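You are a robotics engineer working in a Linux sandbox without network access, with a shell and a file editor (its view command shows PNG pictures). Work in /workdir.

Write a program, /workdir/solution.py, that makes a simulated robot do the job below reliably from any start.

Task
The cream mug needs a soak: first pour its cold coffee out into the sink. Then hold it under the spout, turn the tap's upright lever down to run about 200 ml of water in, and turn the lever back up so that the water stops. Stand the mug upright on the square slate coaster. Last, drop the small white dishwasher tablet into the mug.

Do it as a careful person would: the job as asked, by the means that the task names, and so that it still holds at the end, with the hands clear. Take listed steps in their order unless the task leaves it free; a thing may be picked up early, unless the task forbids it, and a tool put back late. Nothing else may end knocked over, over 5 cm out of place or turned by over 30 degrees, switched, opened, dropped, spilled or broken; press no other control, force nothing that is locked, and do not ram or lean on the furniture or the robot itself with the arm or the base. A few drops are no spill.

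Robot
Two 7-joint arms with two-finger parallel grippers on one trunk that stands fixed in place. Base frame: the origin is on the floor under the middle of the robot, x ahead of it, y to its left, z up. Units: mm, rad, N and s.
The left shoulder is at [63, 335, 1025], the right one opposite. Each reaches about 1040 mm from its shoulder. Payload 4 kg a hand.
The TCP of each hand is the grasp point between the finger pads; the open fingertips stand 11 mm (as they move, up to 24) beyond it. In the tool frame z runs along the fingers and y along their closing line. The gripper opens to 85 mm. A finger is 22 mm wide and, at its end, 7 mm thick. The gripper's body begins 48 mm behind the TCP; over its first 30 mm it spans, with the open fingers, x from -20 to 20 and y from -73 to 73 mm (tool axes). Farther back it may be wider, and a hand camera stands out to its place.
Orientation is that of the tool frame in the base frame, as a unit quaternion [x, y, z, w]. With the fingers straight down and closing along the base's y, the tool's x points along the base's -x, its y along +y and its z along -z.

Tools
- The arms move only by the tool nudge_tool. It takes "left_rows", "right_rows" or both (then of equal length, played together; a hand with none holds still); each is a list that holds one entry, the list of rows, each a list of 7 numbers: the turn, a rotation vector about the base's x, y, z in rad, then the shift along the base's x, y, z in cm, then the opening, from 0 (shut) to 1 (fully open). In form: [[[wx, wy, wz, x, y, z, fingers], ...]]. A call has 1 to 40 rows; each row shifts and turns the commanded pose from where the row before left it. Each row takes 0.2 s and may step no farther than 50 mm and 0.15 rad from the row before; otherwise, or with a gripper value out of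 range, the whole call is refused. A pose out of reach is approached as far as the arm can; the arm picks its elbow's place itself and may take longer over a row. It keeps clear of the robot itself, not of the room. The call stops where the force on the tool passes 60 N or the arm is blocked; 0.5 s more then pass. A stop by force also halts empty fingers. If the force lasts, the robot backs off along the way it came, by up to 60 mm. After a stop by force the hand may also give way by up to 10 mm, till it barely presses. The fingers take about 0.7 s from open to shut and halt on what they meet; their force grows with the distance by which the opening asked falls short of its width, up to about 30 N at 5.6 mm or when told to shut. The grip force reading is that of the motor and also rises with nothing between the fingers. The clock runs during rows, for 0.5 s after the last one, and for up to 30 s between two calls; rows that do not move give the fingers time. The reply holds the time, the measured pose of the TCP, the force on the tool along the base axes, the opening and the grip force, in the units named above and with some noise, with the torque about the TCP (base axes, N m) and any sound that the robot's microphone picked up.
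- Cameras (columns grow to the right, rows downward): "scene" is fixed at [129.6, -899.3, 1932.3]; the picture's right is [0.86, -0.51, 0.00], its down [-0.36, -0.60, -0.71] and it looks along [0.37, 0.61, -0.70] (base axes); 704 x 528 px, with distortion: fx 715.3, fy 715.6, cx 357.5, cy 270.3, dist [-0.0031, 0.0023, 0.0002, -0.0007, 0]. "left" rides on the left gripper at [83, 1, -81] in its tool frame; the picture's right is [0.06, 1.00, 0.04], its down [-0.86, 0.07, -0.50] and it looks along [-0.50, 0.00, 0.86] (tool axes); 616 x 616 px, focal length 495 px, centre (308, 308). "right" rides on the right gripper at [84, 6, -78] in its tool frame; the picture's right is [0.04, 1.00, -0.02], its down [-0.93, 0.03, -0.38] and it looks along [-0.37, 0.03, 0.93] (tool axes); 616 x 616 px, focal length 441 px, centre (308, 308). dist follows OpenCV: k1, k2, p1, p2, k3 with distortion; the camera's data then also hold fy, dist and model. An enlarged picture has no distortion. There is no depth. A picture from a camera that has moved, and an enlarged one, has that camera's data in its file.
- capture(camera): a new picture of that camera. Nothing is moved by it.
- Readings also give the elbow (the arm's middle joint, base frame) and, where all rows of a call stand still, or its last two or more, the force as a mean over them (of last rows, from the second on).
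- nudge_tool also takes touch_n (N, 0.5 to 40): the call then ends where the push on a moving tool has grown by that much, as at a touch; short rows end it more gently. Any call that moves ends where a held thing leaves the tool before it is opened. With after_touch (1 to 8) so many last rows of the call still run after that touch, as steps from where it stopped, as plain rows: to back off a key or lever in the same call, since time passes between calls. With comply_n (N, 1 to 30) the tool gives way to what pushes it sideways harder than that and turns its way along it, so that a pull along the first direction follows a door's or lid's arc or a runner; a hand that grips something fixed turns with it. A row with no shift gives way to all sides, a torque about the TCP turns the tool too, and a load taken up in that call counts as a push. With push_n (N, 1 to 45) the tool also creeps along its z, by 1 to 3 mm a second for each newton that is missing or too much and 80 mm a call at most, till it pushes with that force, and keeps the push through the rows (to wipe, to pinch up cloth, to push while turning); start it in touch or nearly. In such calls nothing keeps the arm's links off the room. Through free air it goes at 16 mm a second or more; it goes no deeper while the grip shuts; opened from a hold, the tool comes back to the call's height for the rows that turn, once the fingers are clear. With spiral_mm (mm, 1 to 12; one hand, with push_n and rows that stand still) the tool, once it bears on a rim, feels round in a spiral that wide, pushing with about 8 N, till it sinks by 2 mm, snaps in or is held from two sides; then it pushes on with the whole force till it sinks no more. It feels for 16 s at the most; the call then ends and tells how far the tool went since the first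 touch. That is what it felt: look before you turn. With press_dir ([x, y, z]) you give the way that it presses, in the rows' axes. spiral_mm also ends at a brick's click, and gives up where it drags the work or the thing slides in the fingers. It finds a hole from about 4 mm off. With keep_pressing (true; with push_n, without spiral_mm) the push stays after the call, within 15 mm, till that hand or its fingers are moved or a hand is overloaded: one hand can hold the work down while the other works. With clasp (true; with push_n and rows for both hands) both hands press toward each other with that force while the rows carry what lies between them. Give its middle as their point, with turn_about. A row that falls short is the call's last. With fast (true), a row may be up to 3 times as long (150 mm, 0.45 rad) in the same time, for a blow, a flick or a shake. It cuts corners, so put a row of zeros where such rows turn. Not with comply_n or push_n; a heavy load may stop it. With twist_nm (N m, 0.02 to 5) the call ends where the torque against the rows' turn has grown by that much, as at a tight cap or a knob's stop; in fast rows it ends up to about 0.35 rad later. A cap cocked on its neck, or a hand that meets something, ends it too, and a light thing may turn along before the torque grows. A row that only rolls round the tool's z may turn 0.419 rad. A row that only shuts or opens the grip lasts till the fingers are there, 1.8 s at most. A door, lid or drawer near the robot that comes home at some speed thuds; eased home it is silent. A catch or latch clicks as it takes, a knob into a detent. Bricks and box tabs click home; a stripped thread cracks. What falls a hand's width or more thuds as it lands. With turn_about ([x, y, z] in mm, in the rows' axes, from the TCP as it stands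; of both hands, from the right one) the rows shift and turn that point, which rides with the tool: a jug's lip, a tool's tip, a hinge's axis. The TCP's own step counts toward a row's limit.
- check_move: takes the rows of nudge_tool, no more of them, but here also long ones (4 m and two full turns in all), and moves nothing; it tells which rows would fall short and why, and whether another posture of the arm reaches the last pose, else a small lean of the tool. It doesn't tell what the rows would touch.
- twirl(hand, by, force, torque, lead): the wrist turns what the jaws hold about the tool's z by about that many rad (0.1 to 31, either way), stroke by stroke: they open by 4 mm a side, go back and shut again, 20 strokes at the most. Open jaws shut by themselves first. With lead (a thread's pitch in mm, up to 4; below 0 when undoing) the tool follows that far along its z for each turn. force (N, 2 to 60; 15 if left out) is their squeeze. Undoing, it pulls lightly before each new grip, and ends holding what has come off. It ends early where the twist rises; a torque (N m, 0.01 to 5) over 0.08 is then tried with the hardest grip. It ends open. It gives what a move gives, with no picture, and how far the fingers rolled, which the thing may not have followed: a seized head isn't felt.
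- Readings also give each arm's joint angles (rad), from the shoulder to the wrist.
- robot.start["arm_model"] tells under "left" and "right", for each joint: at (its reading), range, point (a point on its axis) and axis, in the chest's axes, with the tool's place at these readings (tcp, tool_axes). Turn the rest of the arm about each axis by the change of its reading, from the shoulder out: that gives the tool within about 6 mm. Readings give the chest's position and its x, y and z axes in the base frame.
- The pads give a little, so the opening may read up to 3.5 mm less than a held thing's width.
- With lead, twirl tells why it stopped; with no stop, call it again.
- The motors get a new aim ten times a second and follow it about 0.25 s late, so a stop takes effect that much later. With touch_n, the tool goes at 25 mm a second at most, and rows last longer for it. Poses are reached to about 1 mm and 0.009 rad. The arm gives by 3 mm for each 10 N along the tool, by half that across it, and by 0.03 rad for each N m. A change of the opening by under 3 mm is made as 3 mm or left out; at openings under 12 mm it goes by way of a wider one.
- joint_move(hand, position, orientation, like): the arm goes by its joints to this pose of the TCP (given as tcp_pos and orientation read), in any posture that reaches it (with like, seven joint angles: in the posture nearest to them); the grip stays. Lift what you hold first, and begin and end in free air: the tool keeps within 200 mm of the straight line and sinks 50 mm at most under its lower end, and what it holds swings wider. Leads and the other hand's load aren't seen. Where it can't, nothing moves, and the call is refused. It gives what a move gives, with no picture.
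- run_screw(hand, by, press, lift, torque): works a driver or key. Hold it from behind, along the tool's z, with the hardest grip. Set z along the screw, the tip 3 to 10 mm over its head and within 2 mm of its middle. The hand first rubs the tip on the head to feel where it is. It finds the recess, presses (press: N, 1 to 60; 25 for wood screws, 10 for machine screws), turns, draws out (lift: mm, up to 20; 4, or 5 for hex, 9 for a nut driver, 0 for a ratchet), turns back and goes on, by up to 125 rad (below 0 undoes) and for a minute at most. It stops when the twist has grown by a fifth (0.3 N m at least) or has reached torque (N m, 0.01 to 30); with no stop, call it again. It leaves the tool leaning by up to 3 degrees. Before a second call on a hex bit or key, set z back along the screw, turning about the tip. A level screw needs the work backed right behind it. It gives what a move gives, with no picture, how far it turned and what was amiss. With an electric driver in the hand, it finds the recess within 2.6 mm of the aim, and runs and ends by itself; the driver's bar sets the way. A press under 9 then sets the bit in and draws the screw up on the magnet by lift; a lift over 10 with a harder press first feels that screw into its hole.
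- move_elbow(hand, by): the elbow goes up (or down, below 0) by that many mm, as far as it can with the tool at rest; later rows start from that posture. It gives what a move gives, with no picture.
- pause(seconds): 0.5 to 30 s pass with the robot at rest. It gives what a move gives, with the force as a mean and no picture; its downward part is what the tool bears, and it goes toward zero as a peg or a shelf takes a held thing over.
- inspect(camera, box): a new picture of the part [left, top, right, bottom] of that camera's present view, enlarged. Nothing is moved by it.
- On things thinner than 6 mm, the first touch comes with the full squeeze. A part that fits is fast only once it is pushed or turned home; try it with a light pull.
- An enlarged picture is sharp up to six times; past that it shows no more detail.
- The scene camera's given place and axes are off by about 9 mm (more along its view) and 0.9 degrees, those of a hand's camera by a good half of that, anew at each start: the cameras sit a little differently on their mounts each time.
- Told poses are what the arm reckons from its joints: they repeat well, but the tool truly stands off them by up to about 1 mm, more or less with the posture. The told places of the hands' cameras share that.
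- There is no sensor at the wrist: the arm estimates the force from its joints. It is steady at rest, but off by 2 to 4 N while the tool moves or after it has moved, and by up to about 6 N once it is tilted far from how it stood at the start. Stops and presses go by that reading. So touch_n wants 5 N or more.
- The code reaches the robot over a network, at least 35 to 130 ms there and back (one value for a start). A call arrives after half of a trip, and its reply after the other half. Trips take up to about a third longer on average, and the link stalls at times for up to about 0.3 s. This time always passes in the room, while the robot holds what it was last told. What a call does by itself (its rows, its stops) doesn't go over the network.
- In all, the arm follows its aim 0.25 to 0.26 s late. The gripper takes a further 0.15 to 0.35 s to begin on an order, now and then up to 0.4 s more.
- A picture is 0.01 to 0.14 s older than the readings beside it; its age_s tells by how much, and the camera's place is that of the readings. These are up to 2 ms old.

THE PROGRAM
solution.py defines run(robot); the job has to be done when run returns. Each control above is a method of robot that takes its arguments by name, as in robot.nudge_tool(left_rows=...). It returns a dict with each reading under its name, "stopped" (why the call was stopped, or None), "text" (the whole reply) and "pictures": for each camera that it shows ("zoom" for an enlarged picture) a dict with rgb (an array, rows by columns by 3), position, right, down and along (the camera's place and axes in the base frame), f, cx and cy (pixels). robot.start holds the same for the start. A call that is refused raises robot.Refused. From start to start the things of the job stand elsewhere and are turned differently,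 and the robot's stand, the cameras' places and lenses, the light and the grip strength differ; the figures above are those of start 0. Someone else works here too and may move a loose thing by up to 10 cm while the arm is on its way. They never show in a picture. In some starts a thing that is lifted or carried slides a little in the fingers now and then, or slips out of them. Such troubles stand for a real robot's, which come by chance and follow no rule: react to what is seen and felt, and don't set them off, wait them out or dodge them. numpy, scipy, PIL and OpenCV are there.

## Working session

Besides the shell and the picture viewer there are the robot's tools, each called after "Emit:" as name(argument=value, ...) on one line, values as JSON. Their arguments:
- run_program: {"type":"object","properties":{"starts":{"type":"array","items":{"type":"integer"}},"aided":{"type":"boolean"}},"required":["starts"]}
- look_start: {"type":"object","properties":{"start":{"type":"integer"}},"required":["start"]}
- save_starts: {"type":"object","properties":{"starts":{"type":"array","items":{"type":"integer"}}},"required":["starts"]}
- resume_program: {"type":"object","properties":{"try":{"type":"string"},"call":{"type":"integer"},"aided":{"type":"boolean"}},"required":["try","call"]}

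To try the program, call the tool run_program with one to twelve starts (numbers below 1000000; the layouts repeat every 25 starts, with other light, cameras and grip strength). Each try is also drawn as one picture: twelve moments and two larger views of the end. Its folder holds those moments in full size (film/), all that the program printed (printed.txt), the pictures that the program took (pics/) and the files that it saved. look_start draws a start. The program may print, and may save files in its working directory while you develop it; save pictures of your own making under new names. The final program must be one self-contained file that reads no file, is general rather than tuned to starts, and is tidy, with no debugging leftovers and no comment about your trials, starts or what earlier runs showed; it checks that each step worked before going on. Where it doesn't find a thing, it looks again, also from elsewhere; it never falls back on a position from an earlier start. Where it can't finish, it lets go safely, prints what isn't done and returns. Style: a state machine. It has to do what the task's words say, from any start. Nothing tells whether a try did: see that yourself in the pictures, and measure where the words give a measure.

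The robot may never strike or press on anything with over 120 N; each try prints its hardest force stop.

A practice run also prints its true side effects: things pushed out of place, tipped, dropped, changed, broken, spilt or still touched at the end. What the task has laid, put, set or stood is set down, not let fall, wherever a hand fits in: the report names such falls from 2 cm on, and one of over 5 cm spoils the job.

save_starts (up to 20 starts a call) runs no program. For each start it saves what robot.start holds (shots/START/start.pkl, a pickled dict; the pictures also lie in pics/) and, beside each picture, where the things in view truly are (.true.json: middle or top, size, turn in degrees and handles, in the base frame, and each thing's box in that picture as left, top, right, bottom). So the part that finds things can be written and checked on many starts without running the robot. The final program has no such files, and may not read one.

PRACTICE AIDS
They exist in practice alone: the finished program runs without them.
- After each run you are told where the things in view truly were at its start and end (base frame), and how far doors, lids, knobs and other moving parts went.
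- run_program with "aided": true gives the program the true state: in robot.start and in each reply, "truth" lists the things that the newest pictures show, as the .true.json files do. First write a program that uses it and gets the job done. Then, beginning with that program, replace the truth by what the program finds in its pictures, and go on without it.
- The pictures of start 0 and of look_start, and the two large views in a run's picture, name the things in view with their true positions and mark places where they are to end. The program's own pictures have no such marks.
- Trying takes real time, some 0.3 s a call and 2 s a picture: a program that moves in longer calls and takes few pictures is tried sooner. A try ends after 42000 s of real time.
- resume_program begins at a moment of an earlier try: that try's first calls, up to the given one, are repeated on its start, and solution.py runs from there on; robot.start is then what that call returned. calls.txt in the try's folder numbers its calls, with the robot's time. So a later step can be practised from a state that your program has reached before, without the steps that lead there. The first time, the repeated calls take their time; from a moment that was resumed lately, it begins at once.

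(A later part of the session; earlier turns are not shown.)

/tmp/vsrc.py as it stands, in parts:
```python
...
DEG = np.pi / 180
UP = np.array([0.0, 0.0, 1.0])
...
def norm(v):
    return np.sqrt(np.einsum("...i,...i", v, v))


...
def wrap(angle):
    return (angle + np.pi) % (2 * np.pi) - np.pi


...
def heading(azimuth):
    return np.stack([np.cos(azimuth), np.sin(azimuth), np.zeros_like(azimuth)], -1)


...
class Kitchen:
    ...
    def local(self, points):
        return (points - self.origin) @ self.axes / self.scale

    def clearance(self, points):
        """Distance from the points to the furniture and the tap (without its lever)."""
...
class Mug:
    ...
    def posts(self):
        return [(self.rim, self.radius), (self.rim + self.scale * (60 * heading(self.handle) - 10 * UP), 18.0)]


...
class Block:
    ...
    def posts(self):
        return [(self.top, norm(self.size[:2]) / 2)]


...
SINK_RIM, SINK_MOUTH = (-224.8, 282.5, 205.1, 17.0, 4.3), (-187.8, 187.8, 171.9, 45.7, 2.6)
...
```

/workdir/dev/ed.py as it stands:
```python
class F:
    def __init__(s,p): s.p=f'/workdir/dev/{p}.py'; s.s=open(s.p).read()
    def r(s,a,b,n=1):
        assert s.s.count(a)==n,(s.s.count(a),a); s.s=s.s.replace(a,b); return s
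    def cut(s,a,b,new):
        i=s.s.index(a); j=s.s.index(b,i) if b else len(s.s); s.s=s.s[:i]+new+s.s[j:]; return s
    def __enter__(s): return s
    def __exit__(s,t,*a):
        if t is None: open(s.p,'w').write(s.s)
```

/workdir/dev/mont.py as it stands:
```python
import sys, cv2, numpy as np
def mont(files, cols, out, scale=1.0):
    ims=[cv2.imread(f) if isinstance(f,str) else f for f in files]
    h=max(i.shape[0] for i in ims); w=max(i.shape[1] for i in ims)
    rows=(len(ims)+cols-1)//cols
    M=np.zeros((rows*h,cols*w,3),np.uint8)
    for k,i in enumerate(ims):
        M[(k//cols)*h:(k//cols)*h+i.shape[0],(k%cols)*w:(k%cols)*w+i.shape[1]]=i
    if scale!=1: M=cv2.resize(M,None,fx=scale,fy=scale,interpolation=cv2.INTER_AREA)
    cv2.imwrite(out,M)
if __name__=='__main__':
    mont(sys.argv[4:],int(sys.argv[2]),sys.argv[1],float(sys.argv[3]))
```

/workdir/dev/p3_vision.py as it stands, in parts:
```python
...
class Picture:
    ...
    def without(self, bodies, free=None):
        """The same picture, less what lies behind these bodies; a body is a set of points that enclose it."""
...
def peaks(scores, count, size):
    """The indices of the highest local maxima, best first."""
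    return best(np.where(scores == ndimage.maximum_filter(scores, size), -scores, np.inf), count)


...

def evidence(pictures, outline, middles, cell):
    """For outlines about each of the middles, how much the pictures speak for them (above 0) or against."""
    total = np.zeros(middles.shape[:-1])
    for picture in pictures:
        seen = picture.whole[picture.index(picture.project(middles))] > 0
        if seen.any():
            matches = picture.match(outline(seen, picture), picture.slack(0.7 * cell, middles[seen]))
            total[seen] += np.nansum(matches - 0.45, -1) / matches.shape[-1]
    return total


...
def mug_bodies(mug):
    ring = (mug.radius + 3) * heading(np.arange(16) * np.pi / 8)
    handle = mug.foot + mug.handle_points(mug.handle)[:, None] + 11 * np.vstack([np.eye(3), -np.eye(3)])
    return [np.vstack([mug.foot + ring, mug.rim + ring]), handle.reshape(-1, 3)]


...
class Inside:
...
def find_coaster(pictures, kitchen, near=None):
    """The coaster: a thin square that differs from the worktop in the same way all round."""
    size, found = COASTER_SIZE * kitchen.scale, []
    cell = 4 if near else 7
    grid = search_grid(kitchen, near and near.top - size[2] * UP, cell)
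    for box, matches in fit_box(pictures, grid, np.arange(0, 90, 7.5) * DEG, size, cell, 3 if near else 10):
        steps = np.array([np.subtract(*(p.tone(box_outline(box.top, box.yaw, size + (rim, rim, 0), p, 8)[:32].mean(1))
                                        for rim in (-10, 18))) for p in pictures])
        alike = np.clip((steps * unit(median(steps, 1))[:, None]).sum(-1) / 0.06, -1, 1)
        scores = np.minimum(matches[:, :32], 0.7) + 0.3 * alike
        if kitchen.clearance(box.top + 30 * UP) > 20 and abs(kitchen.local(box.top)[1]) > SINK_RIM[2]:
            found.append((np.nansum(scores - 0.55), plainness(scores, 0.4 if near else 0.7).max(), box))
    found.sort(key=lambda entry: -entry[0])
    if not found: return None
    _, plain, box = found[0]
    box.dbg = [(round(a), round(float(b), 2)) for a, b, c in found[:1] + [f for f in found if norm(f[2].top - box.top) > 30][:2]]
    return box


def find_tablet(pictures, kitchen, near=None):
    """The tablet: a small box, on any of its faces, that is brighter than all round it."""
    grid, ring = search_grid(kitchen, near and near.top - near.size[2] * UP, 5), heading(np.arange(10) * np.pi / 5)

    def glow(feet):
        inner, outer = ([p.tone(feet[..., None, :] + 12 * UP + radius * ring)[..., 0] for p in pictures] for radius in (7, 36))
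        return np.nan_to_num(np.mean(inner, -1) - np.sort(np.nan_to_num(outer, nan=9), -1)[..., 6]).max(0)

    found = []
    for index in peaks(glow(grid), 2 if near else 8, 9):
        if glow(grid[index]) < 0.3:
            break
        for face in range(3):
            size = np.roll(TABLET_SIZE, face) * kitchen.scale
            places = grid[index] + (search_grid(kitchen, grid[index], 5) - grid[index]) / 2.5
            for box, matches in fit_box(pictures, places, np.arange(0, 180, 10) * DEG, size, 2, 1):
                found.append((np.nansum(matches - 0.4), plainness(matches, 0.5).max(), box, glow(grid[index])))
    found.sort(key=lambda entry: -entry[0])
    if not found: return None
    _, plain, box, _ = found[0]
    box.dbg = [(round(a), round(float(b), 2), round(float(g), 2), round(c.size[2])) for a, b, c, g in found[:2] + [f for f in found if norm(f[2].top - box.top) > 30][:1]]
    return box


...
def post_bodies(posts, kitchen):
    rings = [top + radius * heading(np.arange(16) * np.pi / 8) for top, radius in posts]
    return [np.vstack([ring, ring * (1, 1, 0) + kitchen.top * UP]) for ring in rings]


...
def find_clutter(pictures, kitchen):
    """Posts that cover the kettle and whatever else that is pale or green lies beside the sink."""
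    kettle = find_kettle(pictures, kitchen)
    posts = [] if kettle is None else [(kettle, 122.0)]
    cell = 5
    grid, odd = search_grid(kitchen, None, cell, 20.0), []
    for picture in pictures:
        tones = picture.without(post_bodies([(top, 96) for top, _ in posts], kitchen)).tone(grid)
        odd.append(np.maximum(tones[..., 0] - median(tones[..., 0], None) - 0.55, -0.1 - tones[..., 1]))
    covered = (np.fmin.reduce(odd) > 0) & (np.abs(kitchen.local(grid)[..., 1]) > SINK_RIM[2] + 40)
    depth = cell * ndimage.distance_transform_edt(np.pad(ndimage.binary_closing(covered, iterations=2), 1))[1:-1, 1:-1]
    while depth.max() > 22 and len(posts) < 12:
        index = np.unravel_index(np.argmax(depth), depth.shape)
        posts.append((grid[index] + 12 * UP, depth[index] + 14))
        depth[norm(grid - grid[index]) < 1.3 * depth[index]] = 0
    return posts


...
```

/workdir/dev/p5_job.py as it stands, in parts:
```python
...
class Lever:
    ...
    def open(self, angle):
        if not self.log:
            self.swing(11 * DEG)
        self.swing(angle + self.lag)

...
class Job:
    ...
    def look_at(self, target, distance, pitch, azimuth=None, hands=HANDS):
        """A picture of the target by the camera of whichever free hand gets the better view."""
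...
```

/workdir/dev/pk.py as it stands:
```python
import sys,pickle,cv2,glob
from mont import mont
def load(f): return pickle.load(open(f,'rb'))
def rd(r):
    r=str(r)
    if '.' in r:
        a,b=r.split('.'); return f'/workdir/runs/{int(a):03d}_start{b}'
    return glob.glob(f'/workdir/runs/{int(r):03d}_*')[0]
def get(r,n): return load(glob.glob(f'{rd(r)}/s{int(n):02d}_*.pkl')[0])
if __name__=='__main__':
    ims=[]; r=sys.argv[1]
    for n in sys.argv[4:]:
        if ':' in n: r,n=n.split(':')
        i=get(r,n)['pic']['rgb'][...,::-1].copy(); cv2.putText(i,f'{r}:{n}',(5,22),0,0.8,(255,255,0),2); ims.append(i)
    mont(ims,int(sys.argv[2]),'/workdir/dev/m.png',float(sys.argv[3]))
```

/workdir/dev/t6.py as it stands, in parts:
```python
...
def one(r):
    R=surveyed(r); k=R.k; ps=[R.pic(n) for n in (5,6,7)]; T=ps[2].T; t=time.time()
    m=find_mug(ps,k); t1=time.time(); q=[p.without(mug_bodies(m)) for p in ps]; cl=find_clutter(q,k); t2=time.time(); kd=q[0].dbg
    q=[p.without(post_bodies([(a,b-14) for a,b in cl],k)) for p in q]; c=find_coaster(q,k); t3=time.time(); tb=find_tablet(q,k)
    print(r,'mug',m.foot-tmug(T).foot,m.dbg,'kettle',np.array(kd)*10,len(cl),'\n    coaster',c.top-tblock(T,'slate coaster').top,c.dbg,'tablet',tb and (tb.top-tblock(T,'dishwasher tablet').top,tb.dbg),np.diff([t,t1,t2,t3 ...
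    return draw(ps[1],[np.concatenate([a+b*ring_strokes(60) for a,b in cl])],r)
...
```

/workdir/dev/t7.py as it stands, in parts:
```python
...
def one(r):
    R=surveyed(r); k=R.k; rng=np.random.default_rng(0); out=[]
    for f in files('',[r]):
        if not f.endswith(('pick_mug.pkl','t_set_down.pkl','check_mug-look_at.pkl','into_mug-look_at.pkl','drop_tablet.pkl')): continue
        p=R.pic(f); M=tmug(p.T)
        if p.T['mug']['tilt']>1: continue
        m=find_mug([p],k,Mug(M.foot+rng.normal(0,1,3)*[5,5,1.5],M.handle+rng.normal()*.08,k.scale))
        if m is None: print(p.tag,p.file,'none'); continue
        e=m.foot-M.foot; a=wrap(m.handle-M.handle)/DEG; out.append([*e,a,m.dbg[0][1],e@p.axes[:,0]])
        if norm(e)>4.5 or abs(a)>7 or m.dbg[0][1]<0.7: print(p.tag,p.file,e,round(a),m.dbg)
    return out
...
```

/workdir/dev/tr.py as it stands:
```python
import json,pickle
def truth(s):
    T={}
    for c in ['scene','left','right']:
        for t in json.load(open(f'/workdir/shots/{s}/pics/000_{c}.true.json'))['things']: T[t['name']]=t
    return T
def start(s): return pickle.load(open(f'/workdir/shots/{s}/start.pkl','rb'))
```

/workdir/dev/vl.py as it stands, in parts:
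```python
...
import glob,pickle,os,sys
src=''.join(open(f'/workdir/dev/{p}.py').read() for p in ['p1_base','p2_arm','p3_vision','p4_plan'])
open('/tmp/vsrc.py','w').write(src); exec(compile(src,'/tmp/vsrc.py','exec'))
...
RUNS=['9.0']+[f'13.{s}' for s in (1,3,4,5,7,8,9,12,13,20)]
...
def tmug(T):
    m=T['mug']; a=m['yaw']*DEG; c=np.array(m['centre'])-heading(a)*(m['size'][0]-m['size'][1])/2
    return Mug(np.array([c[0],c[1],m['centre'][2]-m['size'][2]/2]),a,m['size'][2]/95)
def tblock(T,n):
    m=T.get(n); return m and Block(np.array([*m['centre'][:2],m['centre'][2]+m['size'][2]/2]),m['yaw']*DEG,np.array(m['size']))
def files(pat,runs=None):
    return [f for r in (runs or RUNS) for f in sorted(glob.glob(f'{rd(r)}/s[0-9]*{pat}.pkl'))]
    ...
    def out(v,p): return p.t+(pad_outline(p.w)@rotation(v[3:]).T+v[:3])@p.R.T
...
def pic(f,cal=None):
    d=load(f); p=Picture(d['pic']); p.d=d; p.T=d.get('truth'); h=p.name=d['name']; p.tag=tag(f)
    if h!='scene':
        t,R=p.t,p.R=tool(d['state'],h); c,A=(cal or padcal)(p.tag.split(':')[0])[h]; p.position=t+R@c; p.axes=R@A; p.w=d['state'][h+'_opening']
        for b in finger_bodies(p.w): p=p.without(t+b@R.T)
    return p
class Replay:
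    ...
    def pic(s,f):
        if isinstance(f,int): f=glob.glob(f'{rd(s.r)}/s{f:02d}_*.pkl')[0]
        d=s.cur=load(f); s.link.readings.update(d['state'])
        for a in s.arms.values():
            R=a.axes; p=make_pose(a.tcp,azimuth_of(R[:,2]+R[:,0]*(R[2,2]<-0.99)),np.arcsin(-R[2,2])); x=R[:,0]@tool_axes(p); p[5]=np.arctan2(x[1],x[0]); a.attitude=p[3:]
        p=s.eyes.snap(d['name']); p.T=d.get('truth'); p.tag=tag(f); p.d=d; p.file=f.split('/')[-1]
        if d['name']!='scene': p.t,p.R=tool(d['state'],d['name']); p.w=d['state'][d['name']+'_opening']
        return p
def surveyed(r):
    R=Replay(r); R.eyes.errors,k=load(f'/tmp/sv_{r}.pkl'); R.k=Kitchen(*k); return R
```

View /workdir/dev/m.png

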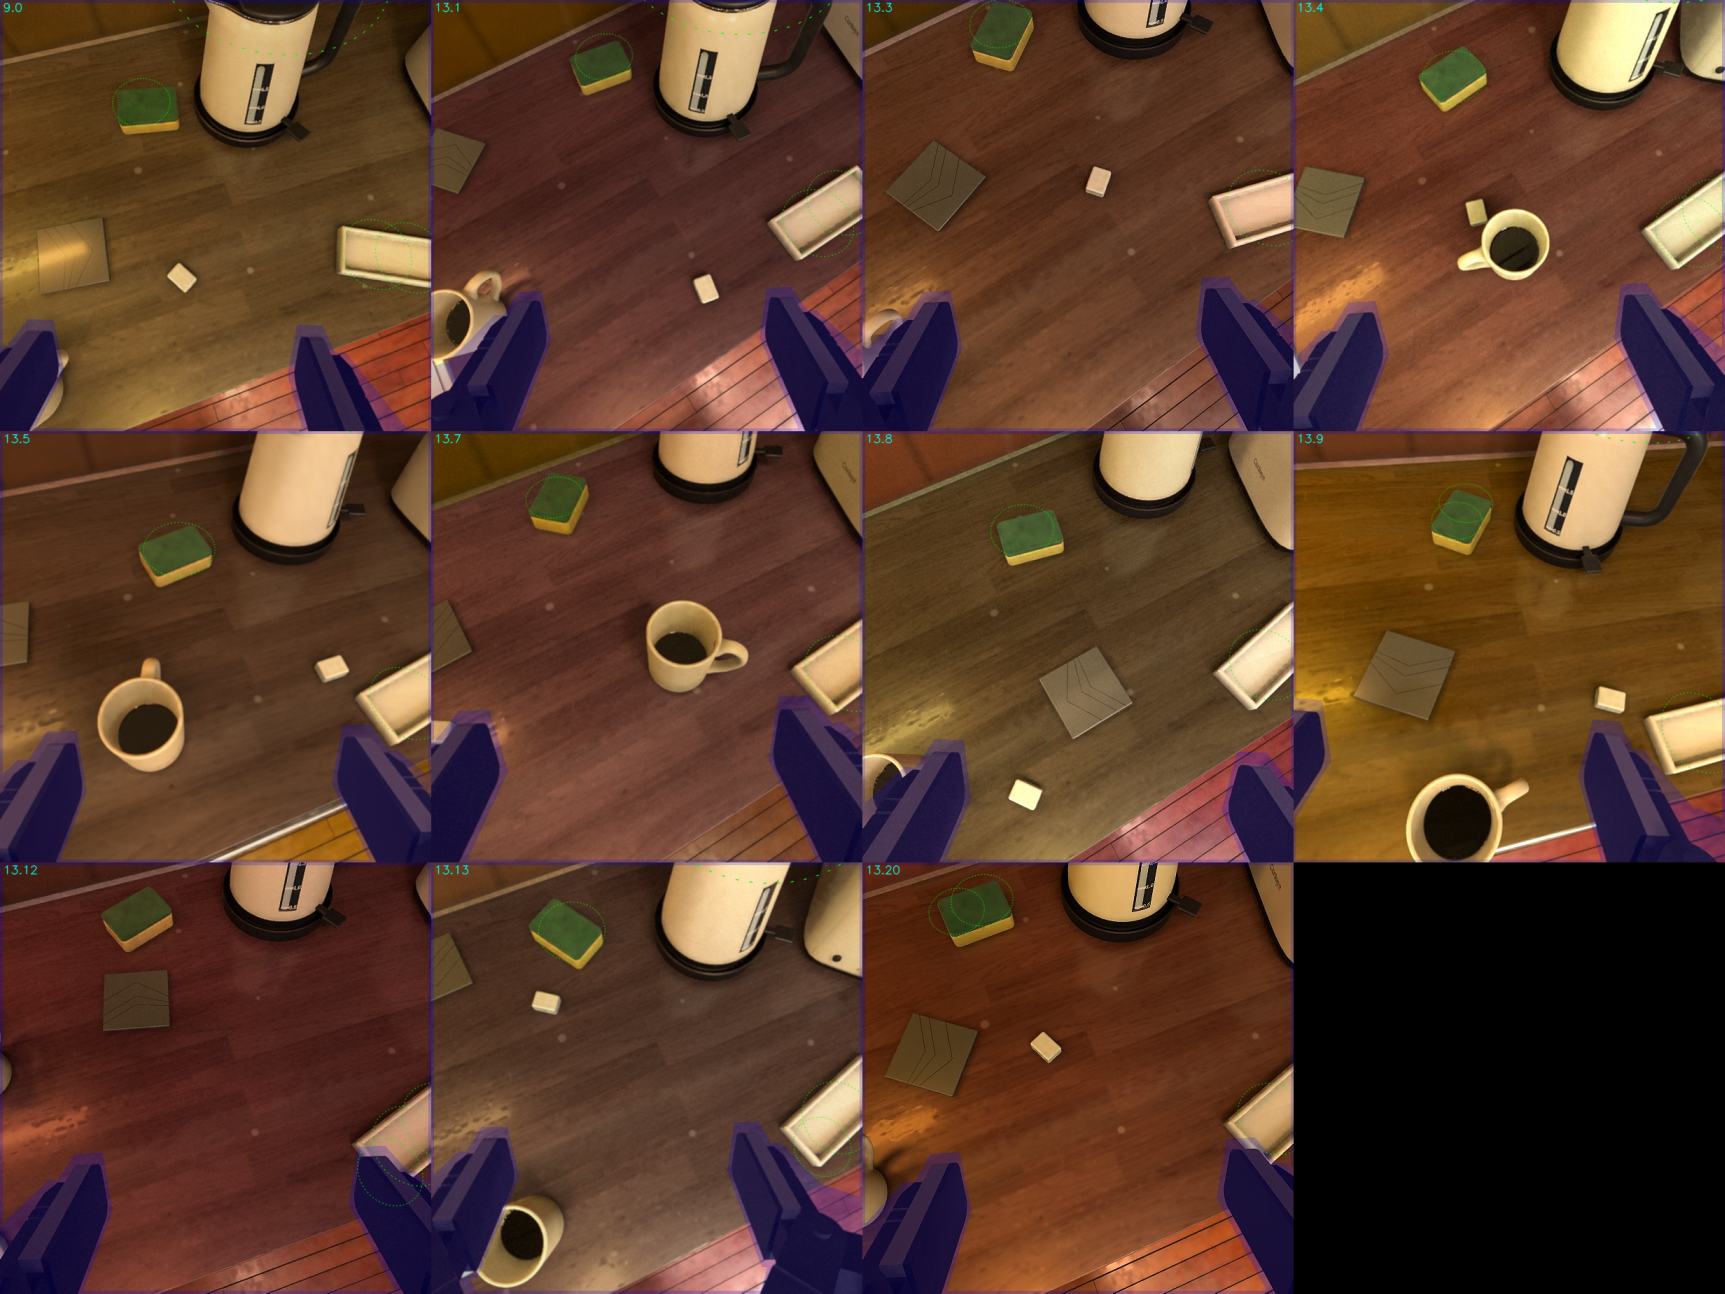

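```bash
cd /workdir/dev && cat > e1.py <<'E'
from ed import *
with F('p3_vision') as f:
    f.cut("    covered = (np.fmin","    return posts",'''    covered = ndimage.binary_closing((np.fmin.reduce(odd) > 0) & is_open_worktop(kitchen, grid), iterations=2)
    depth = cell * ndimage.distance_transform_edt(covered)
    depth *= ndimage.binary_propagation(depth > 25, mask=depth > 10)
    while depth.max() > 0 and len(posts) < 16:
        index = np.unravel_index(np.argmax(depth), depth.shape)
        posts.append((grid[index] + 12 * UP, depth[index] + 12))
        depth[norm(grid - grid[index]) < depth[index] + 8] = 0
''')
    f.r("def evidence(",'''def is_open_worktop(kitchen, points):
    """Whether the points lie over the worktop, and off the sink and the fittings."""
    above = points * (1, 1, 0) + (kitchen.top + 30) * UP
    return (kitchen.clearance(above) > 15) & (np.abs(kitchen.local(points)[..., 1]) > SINK_RIM[2] + 10)


def evidence(''')
    f.r("kitchen.clearance(box.top + 30 * UP) > 20 and abs(kitchen.local(box.top)[1]) > SINK_RIM[2]:","is_open_worktop(kitchen, box.top):")
    f.r("peaks(glow(grid), 2 if near else 8, 9)","peaks(glow(grid) * is_open_worktop(kitchen, grid), 2 if near else 8, 9)")
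E
python3 e1.py; cat > t10.py <<'E'
from vl import *
from multiprocessing import Pool
cv2.setNumThreads(1)
def one(r):
    R=surveyed(r); k=R.k; rng=np.random.default_rng(0); out=[]
    ps=[R.pic(n) for n in (5,6,7)]; cl=find_clutter([p.without(mug_bodies(tmug(p.T))) for p in ps],k); CB=post_bodies([(a,b-12) for a,b in cl],k)
    for f in files('',[r])[7:]:
        kinds=[]
        if f.endswith(('pick_mug.pkl','t_set_down.pkl','check_mug-look_at.pkl','into_mug-look_at.pkl','drop_tablet.pkl')): kinds.append('mug')
        if f.endswith(('scene_set_down.pkl','check_mug-look_at.pkl')): kinds.append('coaster')
        if f.endswith('pick_tablet.pkl'): kinds.append('tablet')
        if not kinds or (kinds==['mug'] and 'drop' not in f and rng.random()<0.5): continue
        p=R.pic(f).without(CB); M=tmug(p.T); M.scale=k.scale
        if p.T['mug']['tilt']>10: continue
        for kind in kinds:
            q=p if kind=='mug' else p.without(mug_bodies(M))
            th=M if kind=='mug' else tblock(p.T,'slate coaster' if kind=='coaster' else 'dishwasher tablet'); at='foot' if kind=='mug' else 'top'; fn=globals()['find_'+kind]
            for mode,d in (('true',6),('off',50),('off',70),('off',100),('global',None)):
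                if d is None and kind=='mug' and rng.random()<0.5: continue
                m=fn([q],k,d and replace(th,**{at:getattr(th,at)+d*heading(rng.uniform(0,7))}))
                out.append((kind,mode,p.tag+p.file[3:-4],m and getattr(m,at)-getattr(th,at),m and m.dbg[0],m and kind=='tablet' and round(wrap(2*(m.yaw-th.yaw))/2/DEG)))
    return out
with Pool(2) as P: o=sum(P.map(one,RUNS),[])
pickle.dump(o,open('/tmp/t10.pkl','wb'))
for kind in ('mug','coaster','tablet'):
    for mode in ('true','off','global'):
        x=[e for e in o if e[:2]==(kind,mode)]; g=[e for e in x if e[4] and norm(e[3])<9]; b=[e for e in x if e[4] and norm(e[3])>=9]
        print(kind,mode,len(x),'good',len(g),[(e[2].split('_')[0],*e[4]) for e in sorted(g,key=lambda e:e[4][1])[:5]],'\n     bad',len(b),[(e[2].split('_')[0],round(norm(e[3])),*e[4]) for e in sorted(b,key=lambda e:-e[4][1])[:6]])
print([(e[3],e[5]) for e in o if e[:2]==('tablet','true')])
E
time python3 t10.py
```

```text
mug true 84 good 84 [('13.9:48', 7, 0.38), ('13.8:09', 3, 0.5), ('13.1:46', 9, 0.54), ('13.4:48', 8, 0.58), ('13.7:41', 11, 0.61)] 
     bad 0 []
mug off 252 good 18 [('13.8:36', -11, 0.3), ('13.4:36', -7, 0.36), ('13.12:09', -5, 0.37), ('9.0:40', 1, 0.46), ('13.4:40', 1, 0.47)] 
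     bad 234 [('13.7:42', 10, 15, 0.66), ('13.7:32', 26, 7, 0.56), ('13.1:47', 25, 4, 0.53), ('13.5:16', 14, 3, 0.51), ('13.9:45', 10, 4, 0.51), ('13.5:36', 13, 2, 0.49)]
mug global 49 good 40 [('13.9:48', 6, 0.39), ('13.4:48', 8, 0.56), ('13.12:15', 13, 0.66), ('13.7:33', 16, 0.71), ('13.8:48', 14, 0.73)] 
     bad 9 [('13.4:49', 11, 25, 0.82), ('13.12:34', 9, 22, 0.78), ('13.5:34', 11, 14, 0.77), ('13.8:13', 10, 18, 0.77), ('13.5:35', 13, 19, 0.74), ('13.20:50', 9, 17, 0.73)]
coaster true 40 good 37 [('9.0:45', 3, 0.58), ('9.0:38', 11, 0.89), ('13.7:36', 11, 0.89), ('9.0:40', 7, 0.91), ('9.0:47', 5, 0.91)] 
     bad 3 [('13.4:43', 26, 1, 0.16), ('13.8:38', 48, 0, 0.0), ('13.20:32', 44, 0, 0.0)]
coaster off 120 good 7 [('13.8:45', 0, 0.58), ('13.8:33', 3, 0.66), ('13.8:43', 8, 0.79), ('13.7:36', 11, 0.9), ('13.1:30', 14, 0.99)] 
     bad 112 [('13.1:48', 98, 3, 0.7), ('9.0:47', 107, 1, 0.64), ('13.5:31', 21, 1, 0.62), ('13.1:42', 71, 0, 0.55), ('9.0:40', 34, 0, 0.54), ('9.0:45', 15, 0, 0.54)]
coaster global 40 good 37 [('9.0:45', 2, 0.33), ('9.0:47', 4, 0.49), ('13.8:45', 4, 0.54), ('13.9:45', 5, 0.54), ('9.0:54', 6, 0.6)] 
     bad 2 [('13.8:38', 307, 3, 0.51), ('13.4:43', 337, 2, 0.19)]
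tablet true 21 good 21 [('9.0:51', 1, 0.43, 0.46, 16), ('13.8:47', 3, 0.46, 0.78, 16), ('13.12:32', 4, 0.5, 0.7, 16), ('13.1:41', 6, 0.53, 0.61, 16), ('13.1:45', 9, 0.61, 0.69, 16)] 
     bad 0 []
tablet off 63 good 6 [('13.9:46', 4, 0.48, 0.44, 16), ('13.12:32', 4, 0.5, 0.31, 16), ('13.9:47', 11, 0.65, 0.97, 16), ('13.1:40', 14, 0.72, 0.35, 16), ('13.5:33', 15, 0.75, 0.77, 16)] 
     bad 11 [('13.5:32', 65, 8, 0.48, 0.5, 26), ('13.1:45', 108, 1, 0.42, 0.53, 35), ('9.0:51', 12, -3, 0.34, 0.42, 26), ('13.8:46', 87, -7, 0.27, 0.43, 36), ('13.1:45', 29, -7, 0.26, 0.42, 16), ('13.8:47', 32, -7, 0.26, 0.41, 16)]
tablet global 21 good 21 [('9.0:51', 3, 0.47, 0.44, 16), ('13.12:32', 4, 0.48, 0.73, 16), ('13.1:41', 6, 0.55, 0.64, 16), ('13.1:45', 10, 0.63, 0.68, 16), ('13.8:47', 10, 0.63, 0.75, 16)] 
     bad 0 []
[(array([ 0.6,  0.8, -0.3]), 0), (array([ 0.2,  1.3, -0.3]), -3), (array([-1.1, -0.3, -0.5]), -1), (array([-1.6, -0.1, -0.5]), 0), (array([-0.1, -0.9, -0.5]), -5), (array([-0.8, -0.3, -0.5]), -1), (array([-0.5, -0.7, -0.5]), -1), (array([ 0. , -0.6, -0.3]), 0), (array([-0.3, -0.4, -0.4]), 0), (array([-1.1,  2.5,  0.2]), 1), (array([-0. ,  1.5,  0.2]), 0), (array([-1.3,  0.6,  0.4]), 1), (array([-1.3,  0.2,  0.3]), 0), (array([-0.7, -0.1, -0.2]), -2), (array([-1. , -0.4, -0.2]), -1), (array([-1. , -0.2,  0.2]), 1), (array([-0.8, -0.4,  0.2]), 1), (array([1.1, 1.2, 0.3]), -1), (array([0.7, 1.3, 0.4]), -2), (array([-1.2, -0. , -0.3]), 1), (array([-0.6,  0.3, -0.5]), 0)]
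real	1m36.775s
user	2m38.187s
sys	0m14.063s
```

```bash
cd /workdir/runs && for r in 4 8 20 5; do grep -E "swing|flow|guess" 013_start$r/printed.txt | head -16 | cut -c12-75 | tr '\n' ';'; echo; echo; done; cat ../dev/mock2.py | head -150 2>/dev/null || ls ../dev; cat ../dev/mk2.sh
```

```text
 swing t 192.8 aim 11.0 angle 7.2 F [23.1  5.5  0.3] w 11.6; swing t 193.8 aim 19.8 angle 15.1 F [25.3  4.8  1.9] w 11.2; guess 22; guess 41; guess 62; guess 81; guess 103; guess 122; swing t 201.9 aim -6.7 angle 0.8 F [-41.9 -14.1   0.3] w 11.2; swing t 202.9 aim 0.8 angle 0.8 F [6.7 0.5 0.2] w 11.2; flow 90 swept 2.238; guess 201; guess 201;

 swing t 143.0 aim 11.0 angle 6.8 F [28.2 10.2  0.7] w 12.1; swing t 144.0 aim 20.2 angle 15.4 F [27.5  8.5  2.5] w 11.6; guess 21; guess 43; guess 67; guess 89; guess 111; guess 133; swing t 152.1 aim -6.8 angle -2.3 F [-42.4  -8.7  -0.5] w 11.2; swing t 152.9 aim -2.3 angle -2.4 F [ 4.4  4.9 -0.4] w 11.2; flow 90 swept 2.257; guess 203; guess 203;

 swing t 102.5 aim 11.0 angle 7.3 F [14.1  4.1  3.5] w 12.6; swing t 103.4 aim 19.7 angle 16.1 F [14.6  3.9  3.3] w 11.5; guess 22; guess 42; guess 62; guess 82; guess 103; guess 123; swing t 111.2 aim -5.6 angle 0.9 F [-29.4  -4.8   3.1] w 11.1; swing t 112.2 aim 0.9 angle 0.9 F [-3.3  0.7  3. ] w 11.1; flow 90 swept 2.253; guess 203; guess 203;

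 swing t 154.9 aim 11.0 angle 8.5 F [13.3 -3.9  0.8] w 11.9; swing t 155.9 aim 18.5 angle 15.4 F [13.7 -4.7  2.3] w 11.6; swing t 161.3 aim -5.1 angle 1.4 F [-26.4   5.6   0. ] w 11.6; swing t 162.1 aim -7.1 angle 0.2 F [-29.4   6.    0.3] w 11.6; swing t 163.0 aim 0.2 angle 0.3 F [ 0.1 -3.5  0.1] w 11.6; flow 90 swept 1.559; guess 140; swing t 192.0 aim 11.0 angle 7.8 F [14.1 -2.7 -0.1] w 12.5; swing t 192.8 aim 10.9 angle 8.0 F [11.6 -2.3  1.4] w 11.6; swing t 196.9 aim -4.9 angle 1.3 F [-27.3   6.6  -0.3] w 11.6; swing t 197.7 aim -6.9 angle 0.3 F [-29.4   7.3   1.4] w 11.6; swing t 199.4 aim 0.3 angle 0.3 F [-4.6  2.7  0.8] w 11.6; flow 90 swept 0.676; guess 200;

#!/bin/bash
cd /workdir/dev; export OMP_NUM_THREADS=1
timeout 570 python3 mock.py "list($1)[0::2]" > /tmp/m1.txt 2>&1 & timeout 570 python3 mock.py "list($1)[1::2]" > /tmp/m2.txt 2>&1; wait
cat /tmp/m1.txt /tmp/m2.txt | sort -n | cut -c1-230cat: ../dev/mock2.py: No such file or directory
```

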